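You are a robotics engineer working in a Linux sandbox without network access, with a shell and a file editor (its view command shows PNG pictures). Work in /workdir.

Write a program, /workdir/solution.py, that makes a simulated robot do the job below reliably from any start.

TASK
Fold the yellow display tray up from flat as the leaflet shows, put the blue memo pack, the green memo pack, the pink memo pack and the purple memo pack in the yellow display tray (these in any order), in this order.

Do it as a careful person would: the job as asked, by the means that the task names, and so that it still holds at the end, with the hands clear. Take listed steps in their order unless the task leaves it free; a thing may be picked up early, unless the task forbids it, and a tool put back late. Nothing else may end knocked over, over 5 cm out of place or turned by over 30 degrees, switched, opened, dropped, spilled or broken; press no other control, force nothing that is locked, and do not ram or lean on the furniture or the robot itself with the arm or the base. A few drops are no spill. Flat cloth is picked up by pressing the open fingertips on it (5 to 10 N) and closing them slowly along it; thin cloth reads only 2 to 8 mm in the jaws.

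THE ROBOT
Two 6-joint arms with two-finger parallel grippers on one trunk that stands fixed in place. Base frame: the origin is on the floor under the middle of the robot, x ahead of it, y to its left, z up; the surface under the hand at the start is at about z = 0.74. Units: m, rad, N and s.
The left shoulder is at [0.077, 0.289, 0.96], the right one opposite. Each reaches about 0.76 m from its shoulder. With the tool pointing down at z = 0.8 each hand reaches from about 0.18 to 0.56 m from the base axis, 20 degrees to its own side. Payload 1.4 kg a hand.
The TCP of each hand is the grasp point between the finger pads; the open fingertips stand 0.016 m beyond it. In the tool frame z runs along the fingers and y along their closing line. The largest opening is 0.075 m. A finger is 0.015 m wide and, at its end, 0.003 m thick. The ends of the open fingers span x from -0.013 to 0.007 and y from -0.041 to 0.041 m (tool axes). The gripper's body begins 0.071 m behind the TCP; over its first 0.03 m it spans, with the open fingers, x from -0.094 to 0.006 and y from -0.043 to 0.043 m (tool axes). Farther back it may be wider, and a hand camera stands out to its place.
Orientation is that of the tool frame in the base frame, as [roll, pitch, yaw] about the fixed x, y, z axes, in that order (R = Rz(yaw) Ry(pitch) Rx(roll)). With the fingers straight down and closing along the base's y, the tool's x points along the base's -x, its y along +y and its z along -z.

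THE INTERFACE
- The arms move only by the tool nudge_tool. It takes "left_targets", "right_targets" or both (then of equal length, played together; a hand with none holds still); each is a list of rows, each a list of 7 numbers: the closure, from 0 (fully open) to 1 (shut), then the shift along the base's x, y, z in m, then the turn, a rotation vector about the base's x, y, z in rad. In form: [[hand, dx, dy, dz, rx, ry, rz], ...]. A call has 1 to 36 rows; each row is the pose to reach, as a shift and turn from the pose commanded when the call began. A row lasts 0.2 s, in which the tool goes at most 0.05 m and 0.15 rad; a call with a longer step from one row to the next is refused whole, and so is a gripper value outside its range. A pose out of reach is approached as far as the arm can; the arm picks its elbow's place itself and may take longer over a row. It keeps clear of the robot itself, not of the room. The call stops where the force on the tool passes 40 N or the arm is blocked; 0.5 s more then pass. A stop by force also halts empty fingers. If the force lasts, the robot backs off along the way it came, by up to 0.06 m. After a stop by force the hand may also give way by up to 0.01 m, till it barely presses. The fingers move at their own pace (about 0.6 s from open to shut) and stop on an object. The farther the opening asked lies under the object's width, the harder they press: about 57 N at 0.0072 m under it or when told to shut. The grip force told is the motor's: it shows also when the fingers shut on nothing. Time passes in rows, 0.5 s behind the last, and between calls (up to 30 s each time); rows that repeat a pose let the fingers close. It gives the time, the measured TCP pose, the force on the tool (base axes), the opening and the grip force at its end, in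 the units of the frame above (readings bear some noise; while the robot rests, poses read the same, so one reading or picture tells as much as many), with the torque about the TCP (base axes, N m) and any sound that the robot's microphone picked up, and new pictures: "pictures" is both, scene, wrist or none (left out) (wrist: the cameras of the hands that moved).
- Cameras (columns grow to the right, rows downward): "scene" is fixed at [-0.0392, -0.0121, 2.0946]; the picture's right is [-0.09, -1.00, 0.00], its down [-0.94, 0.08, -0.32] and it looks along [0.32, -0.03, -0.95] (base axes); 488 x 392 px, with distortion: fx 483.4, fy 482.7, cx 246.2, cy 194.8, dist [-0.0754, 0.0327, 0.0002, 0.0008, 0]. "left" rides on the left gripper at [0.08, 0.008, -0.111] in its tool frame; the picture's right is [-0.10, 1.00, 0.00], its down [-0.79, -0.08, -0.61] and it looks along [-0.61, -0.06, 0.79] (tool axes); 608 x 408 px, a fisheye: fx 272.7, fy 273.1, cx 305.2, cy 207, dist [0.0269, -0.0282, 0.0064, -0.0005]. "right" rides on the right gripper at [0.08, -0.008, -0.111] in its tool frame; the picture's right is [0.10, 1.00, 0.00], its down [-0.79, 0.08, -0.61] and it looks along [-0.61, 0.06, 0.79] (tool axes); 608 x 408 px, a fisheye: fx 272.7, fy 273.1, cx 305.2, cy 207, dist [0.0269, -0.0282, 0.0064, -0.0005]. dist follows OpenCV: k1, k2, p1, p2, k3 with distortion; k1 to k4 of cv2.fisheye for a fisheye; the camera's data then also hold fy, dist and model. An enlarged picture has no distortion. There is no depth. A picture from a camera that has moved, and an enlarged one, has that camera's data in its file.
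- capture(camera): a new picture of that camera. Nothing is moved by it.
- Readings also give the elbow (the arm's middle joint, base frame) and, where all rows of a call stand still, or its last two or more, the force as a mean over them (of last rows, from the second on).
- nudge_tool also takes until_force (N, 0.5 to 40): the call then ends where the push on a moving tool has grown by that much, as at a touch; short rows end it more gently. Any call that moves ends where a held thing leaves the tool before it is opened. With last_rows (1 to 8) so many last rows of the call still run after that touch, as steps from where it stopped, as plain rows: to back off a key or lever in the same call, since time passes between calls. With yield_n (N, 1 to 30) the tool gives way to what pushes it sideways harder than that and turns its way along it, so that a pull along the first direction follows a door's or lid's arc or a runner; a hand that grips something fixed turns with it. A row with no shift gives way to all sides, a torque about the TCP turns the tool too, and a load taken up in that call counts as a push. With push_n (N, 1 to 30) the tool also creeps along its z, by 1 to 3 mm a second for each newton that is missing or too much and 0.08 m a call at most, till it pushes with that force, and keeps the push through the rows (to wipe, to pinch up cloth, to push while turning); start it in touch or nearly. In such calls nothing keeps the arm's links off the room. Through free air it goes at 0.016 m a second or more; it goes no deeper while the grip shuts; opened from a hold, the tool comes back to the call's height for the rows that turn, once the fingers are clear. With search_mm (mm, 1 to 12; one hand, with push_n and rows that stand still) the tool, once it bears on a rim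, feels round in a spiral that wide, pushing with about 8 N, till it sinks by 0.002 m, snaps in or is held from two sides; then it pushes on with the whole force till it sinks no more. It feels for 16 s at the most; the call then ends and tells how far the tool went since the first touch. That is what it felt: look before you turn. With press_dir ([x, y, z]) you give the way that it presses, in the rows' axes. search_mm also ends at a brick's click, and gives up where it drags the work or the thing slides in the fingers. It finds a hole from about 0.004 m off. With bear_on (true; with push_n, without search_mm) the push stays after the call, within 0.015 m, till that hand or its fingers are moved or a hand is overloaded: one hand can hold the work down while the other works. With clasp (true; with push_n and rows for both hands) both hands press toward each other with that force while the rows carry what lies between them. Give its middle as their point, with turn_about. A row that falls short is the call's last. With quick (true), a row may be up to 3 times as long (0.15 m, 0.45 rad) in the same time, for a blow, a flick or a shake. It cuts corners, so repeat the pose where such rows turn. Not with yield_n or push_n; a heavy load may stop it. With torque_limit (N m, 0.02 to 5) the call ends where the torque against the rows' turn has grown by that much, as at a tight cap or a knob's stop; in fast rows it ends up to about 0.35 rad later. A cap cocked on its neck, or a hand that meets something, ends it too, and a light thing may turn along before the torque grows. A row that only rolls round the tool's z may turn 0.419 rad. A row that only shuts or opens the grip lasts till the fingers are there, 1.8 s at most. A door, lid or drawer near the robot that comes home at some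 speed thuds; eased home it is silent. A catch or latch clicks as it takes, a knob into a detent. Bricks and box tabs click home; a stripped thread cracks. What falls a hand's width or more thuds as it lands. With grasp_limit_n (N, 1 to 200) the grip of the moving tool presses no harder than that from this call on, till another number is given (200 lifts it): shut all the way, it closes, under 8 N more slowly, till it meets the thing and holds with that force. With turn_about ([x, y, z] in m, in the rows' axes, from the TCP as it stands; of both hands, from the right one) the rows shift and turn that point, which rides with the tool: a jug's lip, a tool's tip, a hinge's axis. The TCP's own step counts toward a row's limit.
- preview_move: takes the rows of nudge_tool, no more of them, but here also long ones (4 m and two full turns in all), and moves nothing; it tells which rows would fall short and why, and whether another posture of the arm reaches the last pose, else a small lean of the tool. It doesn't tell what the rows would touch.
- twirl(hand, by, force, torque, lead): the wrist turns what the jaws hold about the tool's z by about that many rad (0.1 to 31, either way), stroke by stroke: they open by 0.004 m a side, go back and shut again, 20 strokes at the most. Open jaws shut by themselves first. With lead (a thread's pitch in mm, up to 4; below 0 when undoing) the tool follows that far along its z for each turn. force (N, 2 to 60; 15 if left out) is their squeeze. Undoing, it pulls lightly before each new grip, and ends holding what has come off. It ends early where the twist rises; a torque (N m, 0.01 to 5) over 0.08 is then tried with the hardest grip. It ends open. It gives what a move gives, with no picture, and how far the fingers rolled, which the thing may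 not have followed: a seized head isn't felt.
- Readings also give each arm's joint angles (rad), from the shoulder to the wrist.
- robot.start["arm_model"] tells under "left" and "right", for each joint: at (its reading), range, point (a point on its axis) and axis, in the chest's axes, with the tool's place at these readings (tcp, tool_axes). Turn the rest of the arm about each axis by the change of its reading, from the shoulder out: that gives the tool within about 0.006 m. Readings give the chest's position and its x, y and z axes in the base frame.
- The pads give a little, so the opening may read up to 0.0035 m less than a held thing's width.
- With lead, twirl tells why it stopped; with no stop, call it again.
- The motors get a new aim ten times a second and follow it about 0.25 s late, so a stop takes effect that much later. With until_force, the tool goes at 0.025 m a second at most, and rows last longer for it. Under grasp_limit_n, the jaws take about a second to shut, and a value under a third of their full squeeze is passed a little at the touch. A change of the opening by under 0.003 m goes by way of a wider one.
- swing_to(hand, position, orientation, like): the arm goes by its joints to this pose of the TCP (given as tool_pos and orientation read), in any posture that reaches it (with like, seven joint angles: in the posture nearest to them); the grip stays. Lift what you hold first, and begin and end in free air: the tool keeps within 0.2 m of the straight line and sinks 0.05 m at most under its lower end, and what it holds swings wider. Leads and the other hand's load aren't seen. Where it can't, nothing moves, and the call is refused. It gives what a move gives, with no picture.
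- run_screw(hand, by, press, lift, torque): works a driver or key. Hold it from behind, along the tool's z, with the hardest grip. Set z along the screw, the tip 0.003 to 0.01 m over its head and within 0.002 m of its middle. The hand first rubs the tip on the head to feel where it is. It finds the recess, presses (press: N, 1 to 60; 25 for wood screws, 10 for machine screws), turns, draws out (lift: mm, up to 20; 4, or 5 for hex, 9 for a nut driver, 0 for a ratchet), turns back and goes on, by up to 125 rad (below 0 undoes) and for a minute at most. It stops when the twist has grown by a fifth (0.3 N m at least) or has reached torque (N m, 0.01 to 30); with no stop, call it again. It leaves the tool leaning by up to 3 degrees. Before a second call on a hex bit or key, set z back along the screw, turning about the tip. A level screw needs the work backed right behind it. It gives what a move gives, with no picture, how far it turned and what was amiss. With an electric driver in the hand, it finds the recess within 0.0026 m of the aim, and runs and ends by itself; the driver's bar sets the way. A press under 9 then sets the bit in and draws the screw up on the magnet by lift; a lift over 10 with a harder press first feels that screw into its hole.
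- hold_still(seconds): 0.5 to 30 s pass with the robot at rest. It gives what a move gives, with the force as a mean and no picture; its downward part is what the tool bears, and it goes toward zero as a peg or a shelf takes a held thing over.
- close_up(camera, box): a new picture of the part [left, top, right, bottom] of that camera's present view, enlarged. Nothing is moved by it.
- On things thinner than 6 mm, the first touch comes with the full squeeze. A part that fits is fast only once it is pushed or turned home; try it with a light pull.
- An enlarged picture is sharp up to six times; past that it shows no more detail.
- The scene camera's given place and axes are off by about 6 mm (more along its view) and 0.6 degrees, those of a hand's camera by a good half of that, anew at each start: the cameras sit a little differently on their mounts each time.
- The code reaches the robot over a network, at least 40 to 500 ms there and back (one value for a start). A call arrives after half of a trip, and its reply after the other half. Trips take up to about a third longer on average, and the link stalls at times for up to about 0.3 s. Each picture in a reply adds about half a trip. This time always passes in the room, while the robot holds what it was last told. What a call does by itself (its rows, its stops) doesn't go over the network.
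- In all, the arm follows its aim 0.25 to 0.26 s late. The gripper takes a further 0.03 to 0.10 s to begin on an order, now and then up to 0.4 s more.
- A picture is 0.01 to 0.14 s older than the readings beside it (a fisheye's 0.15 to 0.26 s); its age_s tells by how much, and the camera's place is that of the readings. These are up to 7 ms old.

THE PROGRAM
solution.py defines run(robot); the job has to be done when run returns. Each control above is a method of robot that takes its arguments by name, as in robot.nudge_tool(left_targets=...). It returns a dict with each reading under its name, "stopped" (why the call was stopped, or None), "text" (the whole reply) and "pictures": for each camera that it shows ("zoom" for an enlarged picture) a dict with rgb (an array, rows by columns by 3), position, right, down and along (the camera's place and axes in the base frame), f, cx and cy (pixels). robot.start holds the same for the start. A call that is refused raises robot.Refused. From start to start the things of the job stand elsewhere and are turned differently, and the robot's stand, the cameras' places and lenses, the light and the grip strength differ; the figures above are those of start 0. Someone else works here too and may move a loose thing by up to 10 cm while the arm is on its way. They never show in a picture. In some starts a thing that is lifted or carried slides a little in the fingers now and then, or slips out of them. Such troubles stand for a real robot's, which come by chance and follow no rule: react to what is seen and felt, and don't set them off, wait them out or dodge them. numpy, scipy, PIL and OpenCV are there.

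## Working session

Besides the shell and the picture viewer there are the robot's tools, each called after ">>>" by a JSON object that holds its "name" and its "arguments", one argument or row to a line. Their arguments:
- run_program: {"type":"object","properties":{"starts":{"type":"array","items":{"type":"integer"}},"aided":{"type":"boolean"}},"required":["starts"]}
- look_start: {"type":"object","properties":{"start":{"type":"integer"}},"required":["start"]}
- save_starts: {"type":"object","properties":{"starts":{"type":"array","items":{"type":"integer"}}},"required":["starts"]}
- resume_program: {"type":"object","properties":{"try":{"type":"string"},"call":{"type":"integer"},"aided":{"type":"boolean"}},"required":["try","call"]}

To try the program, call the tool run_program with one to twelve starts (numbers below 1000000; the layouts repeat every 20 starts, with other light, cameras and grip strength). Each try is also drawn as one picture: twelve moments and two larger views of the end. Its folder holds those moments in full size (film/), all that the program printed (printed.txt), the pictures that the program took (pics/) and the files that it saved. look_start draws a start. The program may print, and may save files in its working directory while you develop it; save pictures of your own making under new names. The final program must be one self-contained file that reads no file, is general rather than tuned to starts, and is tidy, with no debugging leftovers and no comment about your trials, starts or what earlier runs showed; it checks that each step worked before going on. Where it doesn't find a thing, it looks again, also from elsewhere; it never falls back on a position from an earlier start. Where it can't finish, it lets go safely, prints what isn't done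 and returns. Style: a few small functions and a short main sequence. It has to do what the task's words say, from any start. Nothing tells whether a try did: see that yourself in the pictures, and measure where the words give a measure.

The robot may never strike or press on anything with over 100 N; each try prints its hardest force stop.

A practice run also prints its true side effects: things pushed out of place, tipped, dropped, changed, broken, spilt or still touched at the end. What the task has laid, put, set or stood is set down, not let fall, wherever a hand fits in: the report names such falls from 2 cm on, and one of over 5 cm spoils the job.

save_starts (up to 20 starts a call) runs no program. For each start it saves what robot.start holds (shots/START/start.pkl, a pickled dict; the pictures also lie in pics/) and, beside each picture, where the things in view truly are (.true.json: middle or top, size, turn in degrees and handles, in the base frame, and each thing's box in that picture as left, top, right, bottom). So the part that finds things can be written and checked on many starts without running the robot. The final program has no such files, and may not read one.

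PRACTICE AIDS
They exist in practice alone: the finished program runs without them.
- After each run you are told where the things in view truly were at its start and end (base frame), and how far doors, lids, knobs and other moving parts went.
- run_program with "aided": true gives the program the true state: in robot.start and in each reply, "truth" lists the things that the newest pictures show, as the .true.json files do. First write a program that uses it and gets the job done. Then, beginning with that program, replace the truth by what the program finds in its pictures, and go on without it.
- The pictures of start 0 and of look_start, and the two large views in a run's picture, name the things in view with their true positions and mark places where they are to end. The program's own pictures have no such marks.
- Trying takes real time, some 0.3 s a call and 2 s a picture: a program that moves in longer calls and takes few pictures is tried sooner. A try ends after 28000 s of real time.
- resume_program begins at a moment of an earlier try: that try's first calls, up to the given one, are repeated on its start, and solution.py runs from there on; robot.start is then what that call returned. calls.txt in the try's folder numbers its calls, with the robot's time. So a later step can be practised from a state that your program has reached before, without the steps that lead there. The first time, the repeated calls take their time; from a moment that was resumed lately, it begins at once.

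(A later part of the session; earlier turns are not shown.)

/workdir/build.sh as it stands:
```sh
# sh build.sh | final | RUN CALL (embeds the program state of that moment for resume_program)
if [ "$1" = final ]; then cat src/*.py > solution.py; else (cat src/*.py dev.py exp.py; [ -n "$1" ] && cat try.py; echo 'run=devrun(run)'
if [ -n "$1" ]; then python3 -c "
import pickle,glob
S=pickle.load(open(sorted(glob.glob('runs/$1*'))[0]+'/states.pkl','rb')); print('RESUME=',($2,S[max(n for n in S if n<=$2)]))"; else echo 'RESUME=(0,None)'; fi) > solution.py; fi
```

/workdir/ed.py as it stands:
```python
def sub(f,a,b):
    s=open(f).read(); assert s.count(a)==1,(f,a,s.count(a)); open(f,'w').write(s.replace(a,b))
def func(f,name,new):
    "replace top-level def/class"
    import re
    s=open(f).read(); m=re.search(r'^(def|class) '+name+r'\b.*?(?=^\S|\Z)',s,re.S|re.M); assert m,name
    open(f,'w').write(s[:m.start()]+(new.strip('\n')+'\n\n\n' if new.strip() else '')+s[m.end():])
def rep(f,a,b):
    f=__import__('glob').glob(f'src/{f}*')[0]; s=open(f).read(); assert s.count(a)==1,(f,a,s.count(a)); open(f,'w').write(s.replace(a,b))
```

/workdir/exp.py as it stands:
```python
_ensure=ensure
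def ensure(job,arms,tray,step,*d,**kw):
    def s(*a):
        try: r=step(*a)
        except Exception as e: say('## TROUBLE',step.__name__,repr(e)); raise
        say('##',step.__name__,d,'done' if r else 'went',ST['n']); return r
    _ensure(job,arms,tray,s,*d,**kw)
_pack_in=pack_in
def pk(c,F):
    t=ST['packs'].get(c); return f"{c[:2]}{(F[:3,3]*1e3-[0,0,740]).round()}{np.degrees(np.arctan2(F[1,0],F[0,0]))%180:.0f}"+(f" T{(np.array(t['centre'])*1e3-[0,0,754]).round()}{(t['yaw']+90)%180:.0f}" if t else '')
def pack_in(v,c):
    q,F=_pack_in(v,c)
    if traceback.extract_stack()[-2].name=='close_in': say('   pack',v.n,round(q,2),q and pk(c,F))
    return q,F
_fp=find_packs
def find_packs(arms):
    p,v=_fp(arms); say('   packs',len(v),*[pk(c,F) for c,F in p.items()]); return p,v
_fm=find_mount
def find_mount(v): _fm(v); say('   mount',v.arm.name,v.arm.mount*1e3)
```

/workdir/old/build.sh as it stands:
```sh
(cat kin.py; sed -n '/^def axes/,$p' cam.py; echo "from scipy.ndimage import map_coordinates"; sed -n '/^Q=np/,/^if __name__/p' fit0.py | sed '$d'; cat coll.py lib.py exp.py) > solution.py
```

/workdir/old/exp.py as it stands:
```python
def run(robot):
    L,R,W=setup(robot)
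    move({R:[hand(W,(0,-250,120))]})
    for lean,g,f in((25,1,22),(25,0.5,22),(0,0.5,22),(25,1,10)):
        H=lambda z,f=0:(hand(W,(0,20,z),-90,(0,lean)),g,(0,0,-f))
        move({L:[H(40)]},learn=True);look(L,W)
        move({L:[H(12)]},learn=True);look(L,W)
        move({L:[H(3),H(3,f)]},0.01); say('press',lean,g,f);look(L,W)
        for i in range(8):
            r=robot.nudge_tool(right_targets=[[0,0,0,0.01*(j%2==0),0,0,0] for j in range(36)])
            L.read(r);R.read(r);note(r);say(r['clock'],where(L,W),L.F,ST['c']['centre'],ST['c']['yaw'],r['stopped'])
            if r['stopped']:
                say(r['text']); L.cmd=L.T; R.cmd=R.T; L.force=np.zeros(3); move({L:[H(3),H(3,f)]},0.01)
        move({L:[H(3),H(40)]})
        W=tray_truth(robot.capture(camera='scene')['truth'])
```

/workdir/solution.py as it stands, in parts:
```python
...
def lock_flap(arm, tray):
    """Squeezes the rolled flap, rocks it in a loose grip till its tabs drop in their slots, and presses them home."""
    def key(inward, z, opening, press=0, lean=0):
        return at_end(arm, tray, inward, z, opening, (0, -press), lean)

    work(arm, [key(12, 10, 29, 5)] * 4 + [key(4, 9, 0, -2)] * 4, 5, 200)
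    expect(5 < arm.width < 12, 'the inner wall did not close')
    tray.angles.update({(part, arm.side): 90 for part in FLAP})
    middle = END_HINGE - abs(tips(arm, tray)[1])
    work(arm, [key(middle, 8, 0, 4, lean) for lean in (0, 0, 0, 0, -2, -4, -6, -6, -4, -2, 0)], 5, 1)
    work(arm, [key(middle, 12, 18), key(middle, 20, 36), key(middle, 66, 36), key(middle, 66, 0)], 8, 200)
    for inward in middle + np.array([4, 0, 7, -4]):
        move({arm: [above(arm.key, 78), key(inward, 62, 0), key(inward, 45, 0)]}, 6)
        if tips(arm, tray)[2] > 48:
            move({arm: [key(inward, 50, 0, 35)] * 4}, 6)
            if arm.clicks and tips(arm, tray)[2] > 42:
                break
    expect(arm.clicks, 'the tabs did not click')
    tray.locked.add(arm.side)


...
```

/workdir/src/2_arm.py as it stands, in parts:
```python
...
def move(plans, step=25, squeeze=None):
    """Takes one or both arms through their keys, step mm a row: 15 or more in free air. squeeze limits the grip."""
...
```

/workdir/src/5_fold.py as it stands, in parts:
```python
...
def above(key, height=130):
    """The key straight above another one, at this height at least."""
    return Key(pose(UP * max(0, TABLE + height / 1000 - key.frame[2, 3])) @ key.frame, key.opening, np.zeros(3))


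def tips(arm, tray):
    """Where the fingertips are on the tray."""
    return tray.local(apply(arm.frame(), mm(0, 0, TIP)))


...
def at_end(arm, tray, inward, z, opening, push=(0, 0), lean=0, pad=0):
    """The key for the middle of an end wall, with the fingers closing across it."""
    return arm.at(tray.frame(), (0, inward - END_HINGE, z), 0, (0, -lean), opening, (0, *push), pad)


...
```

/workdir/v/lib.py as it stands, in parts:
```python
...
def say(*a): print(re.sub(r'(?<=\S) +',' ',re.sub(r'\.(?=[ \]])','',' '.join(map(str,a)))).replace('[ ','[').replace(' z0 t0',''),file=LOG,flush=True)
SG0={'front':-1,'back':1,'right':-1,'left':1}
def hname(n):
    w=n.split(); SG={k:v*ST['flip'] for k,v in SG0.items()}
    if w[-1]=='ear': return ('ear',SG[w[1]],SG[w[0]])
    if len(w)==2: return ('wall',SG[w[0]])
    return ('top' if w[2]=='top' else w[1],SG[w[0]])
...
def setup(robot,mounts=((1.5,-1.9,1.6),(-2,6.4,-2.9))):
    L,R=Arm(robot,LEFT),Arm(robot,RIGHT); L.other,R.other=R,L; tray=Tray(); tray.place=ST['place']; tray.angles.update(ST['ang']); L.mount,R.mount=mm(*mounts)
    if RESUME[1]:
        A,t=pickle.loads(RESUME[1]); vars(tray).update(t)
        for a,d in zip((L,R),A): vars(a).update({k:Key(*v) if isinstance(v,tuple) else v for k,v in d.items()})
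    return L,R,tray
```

```bash
cd /workdir && for d in runs/066_*; do echo $d; grep "lock_flap\|click" $d/log.txt | sed 's/ T\[.*\] / /; s/[fb]w=[0-9]* //g; s/[rl][fb]e=[0-9]* //g' | cut -c1-130; done | head -120
```

```text
runs/066_start20
190 lock_flap:780 L[2 114 11] e[2 0 2] F[4 -3 -2] w8.3 rO=44 lO=90 lT=70 lI=110
  !! 191 nudge_tool ['heard: click, click']
191 lock_flap:784 L[1 113 6] e[0 -1 -2] F[4 -3 1] w9.6 rO=44 lO=90 lT=81 lI=100
192 lock_flap:785 L[1 112 66] e[1 -2 0] F[2 -1 -2] w0.0 z1 t0 rO=44 lO=90 lT=81 lI=98
193 lock_flap:787 L[-2 112 52] e[-2 1 7] F[0 1 6] w0.0 z1 t0 rO=44 lO=90 lT=81 lI=98
194 lock_flap:789 L[-2 112 49] e[-2 2 -1] F[-1 1 27] w0.0 z1 t0 rO=44 lO=89 lT=89 lI=90
211 lock_flap:780 R[2 -116 12] e[2 -2 3] F[5 3 -2] w8.6 rO=90 rT=70 rI=110 lO=89 lT=89 lI=90
212 lock_flap:784 R[2 -116 11] e[2 0 3] F[4 3 4] w8.6 rO=90 rT=73 rI=107 lO=89 lT=89 lI=90
213 lock_flap:785 R[-1 -115 66] e[-1 1 0] F[0 1 -3] w0.0 rO=90 rT=78 rI=101 lO=89 lT=89 lI=90
  !! 214 nudge_tool ['heard: click, click']
214 lock_flap:787 R[-2 -112 53] e[-1 -1 8] F[1 -1 8] w0.0 rO=90 rT=81 rI=98 lO=89 lT=89 lI=90
215 lock_flap:789 R[-1 -114 50] e[-1 -2 0] F[0 -0 27] w0.0 rO=90 rT=95 rI=84 lO=89 lT=89 lI=90
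runs/066_start23
192 lock_flap:780 L[4 112 9] e[4 -2 0] F[5 -4 0] w8.4 rO=43 lO=90 lT=71 lI=110
193 lock_flap:784 L[4 111 8] e[4 -1 0] F[5 -2 3] w9.5 rO=43 lO=90 lT=79 lI=102
194 lock_flap:785 L[0 112 66] e[0 -0 0] F[2 -1 -2] w0.0 z1 t0 rO=43 lO=90 lT=79 lI=100
  !! 195 nudge_tool ['heard: click, click']
195 lock_flap:787 L[1 109 56] e[1 1 11] F[1 1 10] w0.0 rO=43 lO=90 lT=81 lI=98
196 lock_flap:789 L[0 109 52] e[0 0 2] F[-0 1 26] w0.0 rO=43 lO=90 lT=93 lI=86
214 lock_flap:780 R[1 -112 13] e[1 1 4] F[4 4 -2] w8.6 z1 t0 rO=90 rT=71 rI=109 lO=89 lT=93 lI=86
  !! 215 nudge_tool ['heard: click, click']
215 lock_flap:784 R[1 -113 5] e[1 -0 -3] F[4 4 1] w9.7 rO=90 rT=81 rI=99 lO=89 lT=93 lI=86
216 lock_flap:785 R[-0 -115 66] e[-0 -2 0] F[1 1 -1] w0.0 rO=90 rT=81 rI=98 lO=89 lT=93 lI=86
217 lock_flap:787 R[-4 -111 50] e[-4 -3 5] F[-0 -2 4] w0.0 rO=90 rT=81 rI=98 lO=89 lT=93 lI=86
218 lock_flap:789 R[-4 -112 47] e[-4 -4 -3] F[-0 -0 25] w0.0 rO=90 rT=84 rI=95 lO=89 lT=93 lI=86
runs/066_start25
222 lock_flap:780 L[4 114 10] e[4 0 1] F[3 -3 -4] w8.3 z1 t0 rO=44 lO=90 lT=71 lI=109
  !! 223 nudge_tool ['heard: click, click']
223 lock_flap:784 L[3 113 5] e[3 -1 -3] F[3 -2 0] w9.6 rO=43 lO=90 lT=81 lI=100
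224 lock_flap:785 L[0 114 66] e[0 -1 -0] F[0 -1 -2] w0.0 z1 t0 rO=43 lO=90 lT=80 lI=98
225 lock_flap:787 L[-0 110 52] e[-0 -0 7] F[-1 1 7] w0.0 z1 t0 rO=43 lO=90 lT=81 lI=98
226 lock_flap:789 L[-1 110 49] e[-1 -0 -1] F[-1 1 25] w0.0 z1 t0 rO=43 lO=90 lT=90 lI=90
243 lock_flap:780 R[3 -113 6] e[2 1 -3] F[5 5 -5] w8.6 z1 t0 rO=90 rT=70 rI=110 lO=89 lT=90 lI=90
244 lock_flap:784 R[5 -112 4] e[5 2 -4] F[4 3 -0] w9.4 rO=90 rT=76 rI=104 lO=89 lT=90 lI=90
245 lock_flap:785 R[2 -112 67] e[2 1 1] F[-1 0 -2] w0.0 rO=90 rT=78 rI=102 lO=89 lT=90 lI=90
  !! 246 nudge_tool ['heard: click, click']
246 lock_flap:787 R[-5 -109 51] e[-4 1 6] F[2 -1 6] w0.0 rO=90 rT=81 rI=98 lO=89 lT=90 lI=90
247 lock_flap:789 R[-3 -112 48] e[-3 -2 -2] F[-1 0 25] w0.0 rO=89 rT=91 rI=88 lO=89 lT=90 lI=90
runs/066_start28
189 lock_flap:780 L[4 112 7] e[4 -2 -2] F[3 -4 -3] w8.4 z1 t0 rO=45 lO=90 lT=71 lI=109
190 lock_flap:784 L[4 111 6] e[3 -1 -2] F[5 -3 1] w8.8 rO=45 lO=90 lT=78 lI=102
191 lock_flap:785 L[-1 113 66] e[-1 1 -0] F[-0 0 -3] w0.0 rO=45 lO=90 lT=79 lI=100
  !! 192 nudge_tool ['heard: click, click']
192 lock_flap:787 L[-1 109 54] e[-0 0 9] F[1 1 9] w0.0 rO=45 lO=90 lT=80 lI=98
193 lock_flap:789 L[0 111 50] e[0 2 -0] F[-2 -0 25] w0.0 rO=45 lO=89 lT=94 lI=85
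210 lock_flap:780 R[3 -113 9] e[3 1 0] F[4 5 -4] w8.8 z1 t0 rO=90 rT=68 rI=112 lO=89 lT=94 lI=85
  !! 211 nudge_tool ['heard: click, click']
211 lock_flap:784 R[3 -112 6] e[3 1 -2] F[4 3 2] w9.6 rO=90 rT=80 rI=100 lO=89 lT=94 lI=85
212 lock_flap:785 R[1 -114 66] e[1 -1 0] F[-0 1 -3] w0.0 rO=90 rT=80 rI=99 lO=89 lT=94 lI=85
213 lock_flap:787 R[-2 -110 52] e[-2 -1 7] F[-1 -3 8] w0.0 rO=90 rT=80 rI=99 lO=89 lT=94 lI=85
214 lock_flap:789 R[-2 -111 50] e[-2 -2 -0] F[-1 -1 28] w0.0 rO=90 rT=93 rI=86 lO=89 lT=94 lI=85
runs/066_start30
243 lock_flap:780 L[3 114 14] e[3 -0 5] F[4 -4 -2] w8.6 rO=43 lO=90 lT=70 lI=111
244 lock_flap:784 L[3 113 13] e[3 -1 5] F[3 -2 3] w8.6 rO=43 lO=90 lT=72 lI=108
245 lock_flap:785 L[2 114 70] e[2 0 4] F[0 -1 -2] w0.0 rO=43 lO=90 lT=77 lI=102
246 lock_flap:787 L[0 110 53] e[0 1 8] F[-0 1 4] w0.0 rO=42 lO=90 lT=80 lI=99
  !! 247 nudge_tool ['heard: click, click']
247 lock_flap:789 L[0 111 49] e[0 1 -1] F[-1 1 24] w0.0 rO=42 lO=90 lT=90 lI=89
264 lock_flap:780 R[4 -116 12] e[4 -2 3] F[5 4 -2] w8.3 rO=90 rT=72 rI=108 lO=89 lT=90 lI=89
  !! 265 nudge_tool ['heard: click, click']
265 lock_flap:784 R[4 -115 8] e[3 0 0] F[4 3 1] w9.4 rO=90 rT=80 rI=100 lO=89 lT=90 lI=89
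266 lock_flap:785 R[-2 -114 64] e[-1 1 -2] F[-1 -1 -2] w0.0 rO=90 rT=81 rI=98 lO=89 lT=90 lI=89
267 lock_flap:787 R[2 -113 51] e[2 -1 6] F[2 -1 6] w0.0 rO=90 rT=81 rI=98 lO=89 lT=90 lI=89
268 lock_flap:789 R[1 -113 48] e[1 -2 -2] F[1 -1 25] w0.0 rO=90 rT=90 rI=89 lO=89 lT=90 lI=89
runs/066_start31
190 lock_flap:780 L[2 110 5] e[2 -3 -4] F[5 -4 -3] w8.5 rO=43 lO=90 lT=70 lI=110
191 lock_flap:784 L[2 110 4] e[2 -1 -4] F[3 -3 1] w8.8 rO=43 lO=90 lT=77 lI=103
192 lock_flap:785 L[-1 111 65] e[-0 1 -1] F[1 0 -3] w0.0 rO=43 lO=90 lT=78 lI=101
  !! 193 nudge_tool ['heard: click, click']
193 lock_flap:787 L[-0 105 52] e[0 -2 7] F[1 1 9] w0.0 rO=43 lO=90 lT=81 lI=98
194 lock_flap:789 L[1 108 47] e[1 1 -3] F[-2 -0 26] w0.0 rO=43 lO=89 lT=95 lI=84
212 lock_flap:780 R[-1 -112 12] e[-1 2 3] F[5 3 -2] w8.5 z2 t1 rO=90 rT=70 rI=110 lO=89 lT=95 lI=84
213 lock_flap:784 R[-0 -109 11] e[-0 3 3] F[3 4 3] w9.5 rO=90 rT=79 rI=102 lO=89 lT=95 lI=84
214 lock_flap:785 R[1 -116 68] e[1 -4 2] F[1 1 -2] w0.0 z1 t0 rO=90 rT=79 rI=100 lO=89 lT=95 lI=84
215 lock_flap:787 R[-4 -112 52] e[-4 -3 7] F[1 -0 6] w0.0 z1 t0 rO=90 rT=79 rI=100 lO=89 lT=95 lI=84
  !! 216 nudge_tool ['heard: click, click', 'stopped in row 17 (right hand): the force on the tool passed its limit at 40 N (the r
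217 lock_flap:789 R[-12 -128 9] e[-12 -19 -42] F[1 -2 5] w0.0 z1 t0 rO=90 rT=81 rI=98 lO=89 lT=95 lI=84
218 lock_flap:787 R[-3 -108 53] e[-3 4 8] F[-1 -1 7] w0.0 z1 t0 rO=89 rT=82 rI=97 lO=89 lT=95 lI=84
219 lock_flap:789 R[-3 -110 51] e[-3 2 1] F[-1 1 28] w0.0 rO=89 rT=86 rI=94 lO=89 lT=95 lI=84
runs/066_start32
236 lock_flap:780 L[4 112 9] e[4 -2 0] F[5 -3 -4] w8.8 rO=44 lO=90 lT=70 lI=110
237 lock_flap:784 L[5 111 8] e[5 -1 -0] F[3 -3 3] w8.8 rO=44 lO=90 lT=74 lI=106
238 lock_flap:785 L[2 113 67] e[2 1 1] F[2 -0 -2] w0.0 rO=44 lO=90 lT=77 lI=102
  !! 239 nudge_tool ['heard: click, click']
239 lock_flap:787 L[0 109 54] e[1 1 9] F[-1 1 7] w0.0 rO=44 lO=90 lT=81 lI=98
240 lock_flap:789 L[-1 109 50] e[-1 1 0] F[0 1 26] w0.0 rO=44 lO=90 lT=89 lI=90
258 lock_flap:780 R[7 -112 7] e[7 3 -2] F[5 5 -4] w8.5 z1 t0 rO=90 rT=70 rI=110 lO=89 lT=90 lI=90
259 lock_flap:784 R[7 -110 5] e[7 1 -3] F[5 4 -0] w9.5 rO=90 rT=80 rI=101 lO=89 lT=90 lI=90
260 lock_flap:785 R[8 -113 68] e[8 -1 2] F[0 0 -3] w0.0 rO=90 rT=80 rI=100 lO=89 lT=90 lI=90
  !! 261 nudge_tool ['heard: click, click']
261 lock_flap:787 R[4 -107 51] e[4 1 6] F[0 -1 4] w0.0 rO=90 rT=80 rI=99 lO=89 lT=90 lI=90
262 lock_flap:789 R[4 -107 47] e[4 0 -3] F[-0 -0 24] w0.0 rO=89 rT=92 rI=87 lO=89 lT=90 lI=90
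runs/066_start34
206 lock_flap:780 L[3 112 6] e[3 -2 -3] F[5 -4 -5] w8.6 z1 t0 rO=43 lO=90 lT=70 lI=110
207 lock_flap:784 L[2 111 5] e[2 -1 -3] F[5 -2 2] w8.6 rO=43 lO=90 lT=73 lI=107
208 lock_flap:785 L[-0 113 66] e[-0 1 0] F[0 -1 -2] w0.0 z1 t0 rO=43 lO=90 lT=77 lI=102
  !! 209 nudge_tool ['heard: click, click']
209 lock_flap:787 L[1 109 53] e[1 0 8] F[2 0 8] w0.0 rO=43 lO=90 lT=81 lI=98
210 lock_flap:789 L[0 109 50] e[0 0 0] F[-0 0 28] w0.0 rO=43 lO=90 lT=93 lI=86
227 lock_flap:780 R[2 -112 13] e[2 1 4] F[5 4 -2] w8.6 rO=90 rT=73 rI=107 lO=89 lT=93 lI=86
  !! 228 nudge_tool ['heard: click, click']
228 lock_flap:784 R[2 -113 9] e[2 -1 1] F[4 2 1] w9.6 rO=90 rT=80 rI=100 lO=89 lT=93 lI=86
229 lock_flap:785 R[2 -112 66] e[2 -0 -0] F[1 -0 -2] w0.0 rO=90 rT=81 rI=98 lO=89 lT=93 lI=86
230 lock_flap:787 R[0 -110 52] e[0 -1 7] F[1 -1 9] w0.0 rO=90 rT=81 rI=98 lO=89 lT=93 lI=86
231 lock_flap:789 R[-1 -110 49] e[-1 -1 -1] F[1 -1 27] w0.0 rO=90 rT=95 rI=84 lO=89 lT=93 lI=86
```

```bash
cd /workdir && cat > try.py <<'E'
def run(robot):
    L,R,tray=setup(robot); arm=R; O=6
    def key(inward, z, opening, press=0, lean=0):
        return at_end(arm, tray, inward, z, opening, (0, -press), lean)
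    for inward in 6+np.array([-2,0,2,4,6,8,10,12,14]):
        say('inward',inward)
        move({arm: [above(arm.key, 78), key(inward, 62, O), key(inward, 45, O)]}, 6)
        if tips(arm, tray)[2] > 48:
            move({arm: [key(inward, 50, O, 35)] * 4}, 6)
E
sh build.sh 066_start23 216
```

```text
(no output)
```

>>> {"name": "resume_program", "arguments": {
  "try": "066_start23",
  "call": 216,
  "aided": true
}}

```text
start 23: the program ran to its end; ended at 620 s after 20 calls; force stops 1, the hardest at 40 N; side effects: display back is still touched; picture: runs/069_start23/film.png
truly, at the start (base frame, m): yellow display tray middle [0.361, -0.109, 0.741], turned -77.0 degrees; blue memo pack middle [0.441, 0.338, 0.754], turned 69.0 degrees; yellow display tray inside top [0.365, -0.108, 0.743], turned -77.0 degrees; green memo pack middle [0.562, 0.212, 0.754], turned -101.0 degrees; pink memo pack middle [0.33, -0.443, 0.754], turned 32.0 degrees; purple memo pack middle [0.624, -0.407, 0.754], turned 26.0 degrees; yellow display tray right outer wall middle [0.393, -0.248, 0.741], turned to 0.0 degrees (shut 90.0, open 0.0); yellow display tray right wall top middle [0.399, -0.275, 0.741], turned to 0.0 degrees (shut 90.0, open 0.0); yellow display tray right front ear middle [0.278, -0.292, 0.741], turned to 0.0 degrees (shut 90.0, open 0.0); yellow display tray right inner wall middle [0.405, -0.301, 0.741], turned to 0.0 degrees (shut 90.0, open 0.0); yellow display tray front wall middle [0.241, -0.136, 0.741], turned to 0.0 degrees (shut 90.0, open 0.0); yellow display tray right back ear middle [0.515, -0.238, 0.741], turned to 0.0 degrees (shut 90.0, open 0.0); yellow display tray back wall middle [0.482, -0.082, 0.741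], turned to 0.0 degrees (shut 90.0, open 0.0); yellow display tray left outer wall middle [0.33, 0.03, 0.741], turned to 0.0 degrees (shut 90.0, open 0.0); yellow display tray left front ear middle [0.207, 0.02, 0.741], turned to 0.0 degrees (shut 90.0, open 0.0); yellow display tray left wall top middle [0.324, 0.057, 0.741], turned to 0.0 degrees (shut 90.0, open 0.0)
truly, at the end (base frame, m): yellow display tray middle [0.366, 0.012, 0.741], turned -91.0 degrees; blue memo pack middle [0.441, 0.338, 0.754], turned 69.0 degrees; yellow display tray inside top [0.37, 0.012, 0.743], turned -91.0 degrees; green memo pack middle [0.562, 0.212, 0.754], turned -101.0 degrees; pink memo pack middle [0.33, -0.443, 0.754], turned 32.0 degrees; purple memo pack middle [0.624, -0.407, 0.754], turned 26.0 degrees; yellow display tray right wall top middle [0.363, -0.103, 0.789], turned to 94.8 degrees (shut 90.0, open 0.0); yellow display tray right inner wall middle [0.363, -0.099, 0.765], turned to 84.4 degrees (shut 90.0, open 0.0); yellow display tray right outer wall middle [0.363, -0.107, 0.766], turned to 89.4 degrees (shut 90.0, open 0.0); yellow display tray back wall middle [0.466, 0.01, 0.766], turned to 88.5 degrees (shut 90.0, open 0.0); yellow display tray right front ear middle [0.307, -0.102, 0.767], turned to 89.7 degrees (shut 90.0, open 0.0); yellow display tray left inner wall middle [0.369, 0.123, 0.766], turned to 86.6 degrees (shut 90.0, open 0.0); yellow display tray left outer wall middle [0.369, 0.13, 0.766], turned to 89.4 degrees (shut 90.0, open 0.0); yellow display tray left wall top middle [0.369, 0.127, 0.789], turned to 92.6 degrees (shut 90.0, open 0.0); yellow display tray front wall middle [0.265, 0.014, 0.766], turned to 86.0 degrees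 (shut 90.0, open 0.0); yellow display tray left front ear middle [0.313, 0.128, 0.767], turned to 89.7 degrees (shut 90.0, open 0.0)
truly, parts that move: yellow display tray right outer wall turns from 90 (shut) to 0 (open) degrees: 0 at the start, -1.5 to 91.4 on the way, 89.4 at the end; yellow display tray right wall top turns from 90 (shut) to 0 (open) degrees: 0 at the start, -0.3 to 98.8 on the way, 94.8 at the end; yellow display tray right front ear turns from 90 (shut) to 0 (open) degrees: 0 at the start, -0.3 to 148.7 on the way, 89.7 at the end; yellow display tray right inner wall turns from 90 (shut) to 0 (open) degrees: 0 at the start, 0 to 108.7 on the way, 84.4 at the end; yellow display tray front wall turns from 90 (shut) to 0 (open) degrees: 0 at the start, 0 to 134.3 on the way, 86 at the end; yellow display tray right back ear turns from 90 (shut) to 0 (open) degrees: 0 at the start, -1.5 to 150.5 on the way, 89.7 at the end; yellow display tray back wall turns from 90 (shut) to 0 (open) degrees: 0 at the start, 0 to 92.3 on the way, 88.5 at the end; yellow display tray left outer wall turns from 90 (shut) to 0 (open) degrees: 0 at the start, 0 to 91.1 on the way, 89.4 at the end
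```

```bash
cd /workdir && cat $(ls -d runs/* | tail -1)/log.txt | sed 's/ T\[.*\] / /; s/[fb]w=[0-9]* //g; s/[rl][fb]e=[0-9]* //g' | cut -c1-130
```

```text
inward 4
220 run:1294 R[-1 -117 50] e[-1 -3 5] F[-1 -1 5] w6.1 rO=90 rT=81 rI=98 lO=89 lT=93 lI=86
221 run:1296 R[-2 -116 46] e[-2 -2 -4] F[-1 -1 24] w6.1 rO=89 rT=89 rI=90 lO=89 lT=93 lI=86
inward 6
222 run:1294 R[-1 -114 49] e[-1 -2 4] F[1 -2 7] w5.9 rO=89 rT=89 rI=90 lO=89 lT=93 lI=86
223 run:1296 R[-2 -115 46] e[-2 -3 -4] F[-0 -1 24] w6.1 rO=90 rT=92 rI=88 lO=89 lT=93 lI=86
inward 8
224 run:1294 R[-2 -111 49] e[-2 -1 4] F[2 -1 6] w5.9 rO=89 rT=92 rI=87 lO=89 lT=93 lI=86
225 run:1296 R[-2 -112 46] e[-2 -2 -4] F[-0 -1 24] w6.1 rO=90 rT=95 rI=84 lO=89 lT=93 lI=86
inward 10
226 run:1294 R[-3 -110 49] e[-3 -2 4] F[0 -0 4] w6.1 rO=89 rT=95 rI=84 lO=89 lT=93 lI=86
227 run:1296 R[-3 -111 46] e[-3 -3 -4] F[-1 -2 24] w6.1 rO=89 rT=95 rI=84 lO=89 lT=93 lI=86
inward 12
228 run:1294 R[-1 -108 49] e[-1 -2 4] F[2 0 6] w6.1 rO=89 rT=95 rI=84 lO=89 lT=93 lI=86
229 run:1296 R[-1 -109 46] e[-1 -3 -4] F[-0 -1 24] w6.1 rO=89 rT=95 rI=84 lO=89 lT=93 lI=86
inward 14
230 run:1294 R[-2 -107 49] e[-2 -2 4] F[1 -1 6] w6.1 rO=89 rT=95 rI=84 lO=89 lT=93 lI=86
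231 run:1296 R[-2 -107 46] e[-2 -3 -4] F[1 -1 25] w6.1 rO=90 rT=95 rI=84 lO=89 lT=93 lI=86
inward 16
232 run:1294 R[-2 -105 49] e[-2 -3 4] F[0 -2 6] w6.1 rO=89 rT=95 rI=84 lO=89 lT=93 lI=86
233 run:1296 R[-3 -106 46] e[-3 -4 -4] F[0 0 25] w6.1 rO=90 rT=95 rI=84 lO=89 lT=93 lI=86
inward 18
234 run:1294 R[-2 -102 49] e[-2 -2 4] F[1 -1 5] w6.1 rO=89 rT=95 rI=84 lO=89 lT=93 lI=87
235 run:1296 R[-3 -104 46] e[-3 -3 -4] F[-1 -1 24] w6.1 rO=90 rT=95 rI=84 lO=89 lT=93 lI=87
inward 20
236 run:1294 R[-0 -100 45] e[-0 -1 0] F[0 -0 2] w6.1 rO=89 rT=95 rI=84 lO=89 lT=93 lI=87
```

```bash
cd /workdir && PYTHONPATH=. python3 - <<'E'
from ed import *
rep('5',"key(middle, 66, 36), key(middle, 66, 0)], 8, 200)","key(middle, 66, 36), key(middle, 66, 6)], 8, 200)")
rep('5',"""    for inward in middle + np.array([4, 0, 7, -4]):
        move({arm: [above(arm.key, 78), key(inward, 62, 0), key(inward, 45, 0)]}, 6)
        if tips(arm, tray)[2] > 48:
            move({arm: [key(inward, 50, 0, 35)] * 4}, 6)
            if arm.clicks and tips(arm, tray)[2] > 42:
""","""    for inward in middle + np.array([4, 0, 8, -4]):
        move({arm: [above(arm.key, 78), key(inward, 62, 6), key(inward, 40, 6)]}, 6)
        if tips(arm, tray)[2] > 44.5:
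            move({arm: [key(inward, 50, 6, 35)] * 4}, 6)
            if arm.clicks and tips(arm, tray)[2] > 40:
""")
E
sh build.sh; grep -n -A22 "^def lock_flap" solution.py
```

```text
775:def lock_flap(arm, tray):
776-    """Squeezes the rolled flap, rocks it in a loose grip till its tabs drop in their slots, and presses them home."""
777-    def key(inward, z, opening, press=0, lean=0):
778-        return at_end(arm, tray, inward, z, opening, (0, -press), lean)
779-
780-    work(arm, [key(12, 10, 29, 5)] * 4 + [key(4, 9, 0, -2)] * 4, 5, 200)
781-    expect(5 < arm.width < 12, 'the inner wall did not close')
782-    tray.angles.update({(part, arm.side): 90 for part in FLAP})
783-    middle = END_HINGE - abs(tips(arm, tray)[1])
784-    work(arm, [key(middle, 8, 0, 4, lean) for lean in (0, 0, 0, 0, -2, -4, -6, -6, -4, -2, 0)], 5, 1)
785-    work(arm, [key(middle, 12, 18), key(middle, 20, 36), key(middle, 66, 36), key(middle, 66, 6)], 8, 200)
786-    for inward in middle + np.array([4, 0, 8, -4]):
787-        move({arm: [above(arm.key, 78), key(inward, 62, 6), key(inward, 40, 6)]}, 6)
788-        if tips(arm, tray)[2] > 44.5:
789-            move({arm: [key(inward, 50, 6, 35)] * 4}, 6)
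790-            if arm.clicks and tips(arm, tray)[2] > 40:
791-                break
792-    expect(arm.clicks, 'the tabs did not click')
793-    tray.locked.add(arm.side)
794-
795-
796-# ---------------------------------------------------------------- the packs
797-
```

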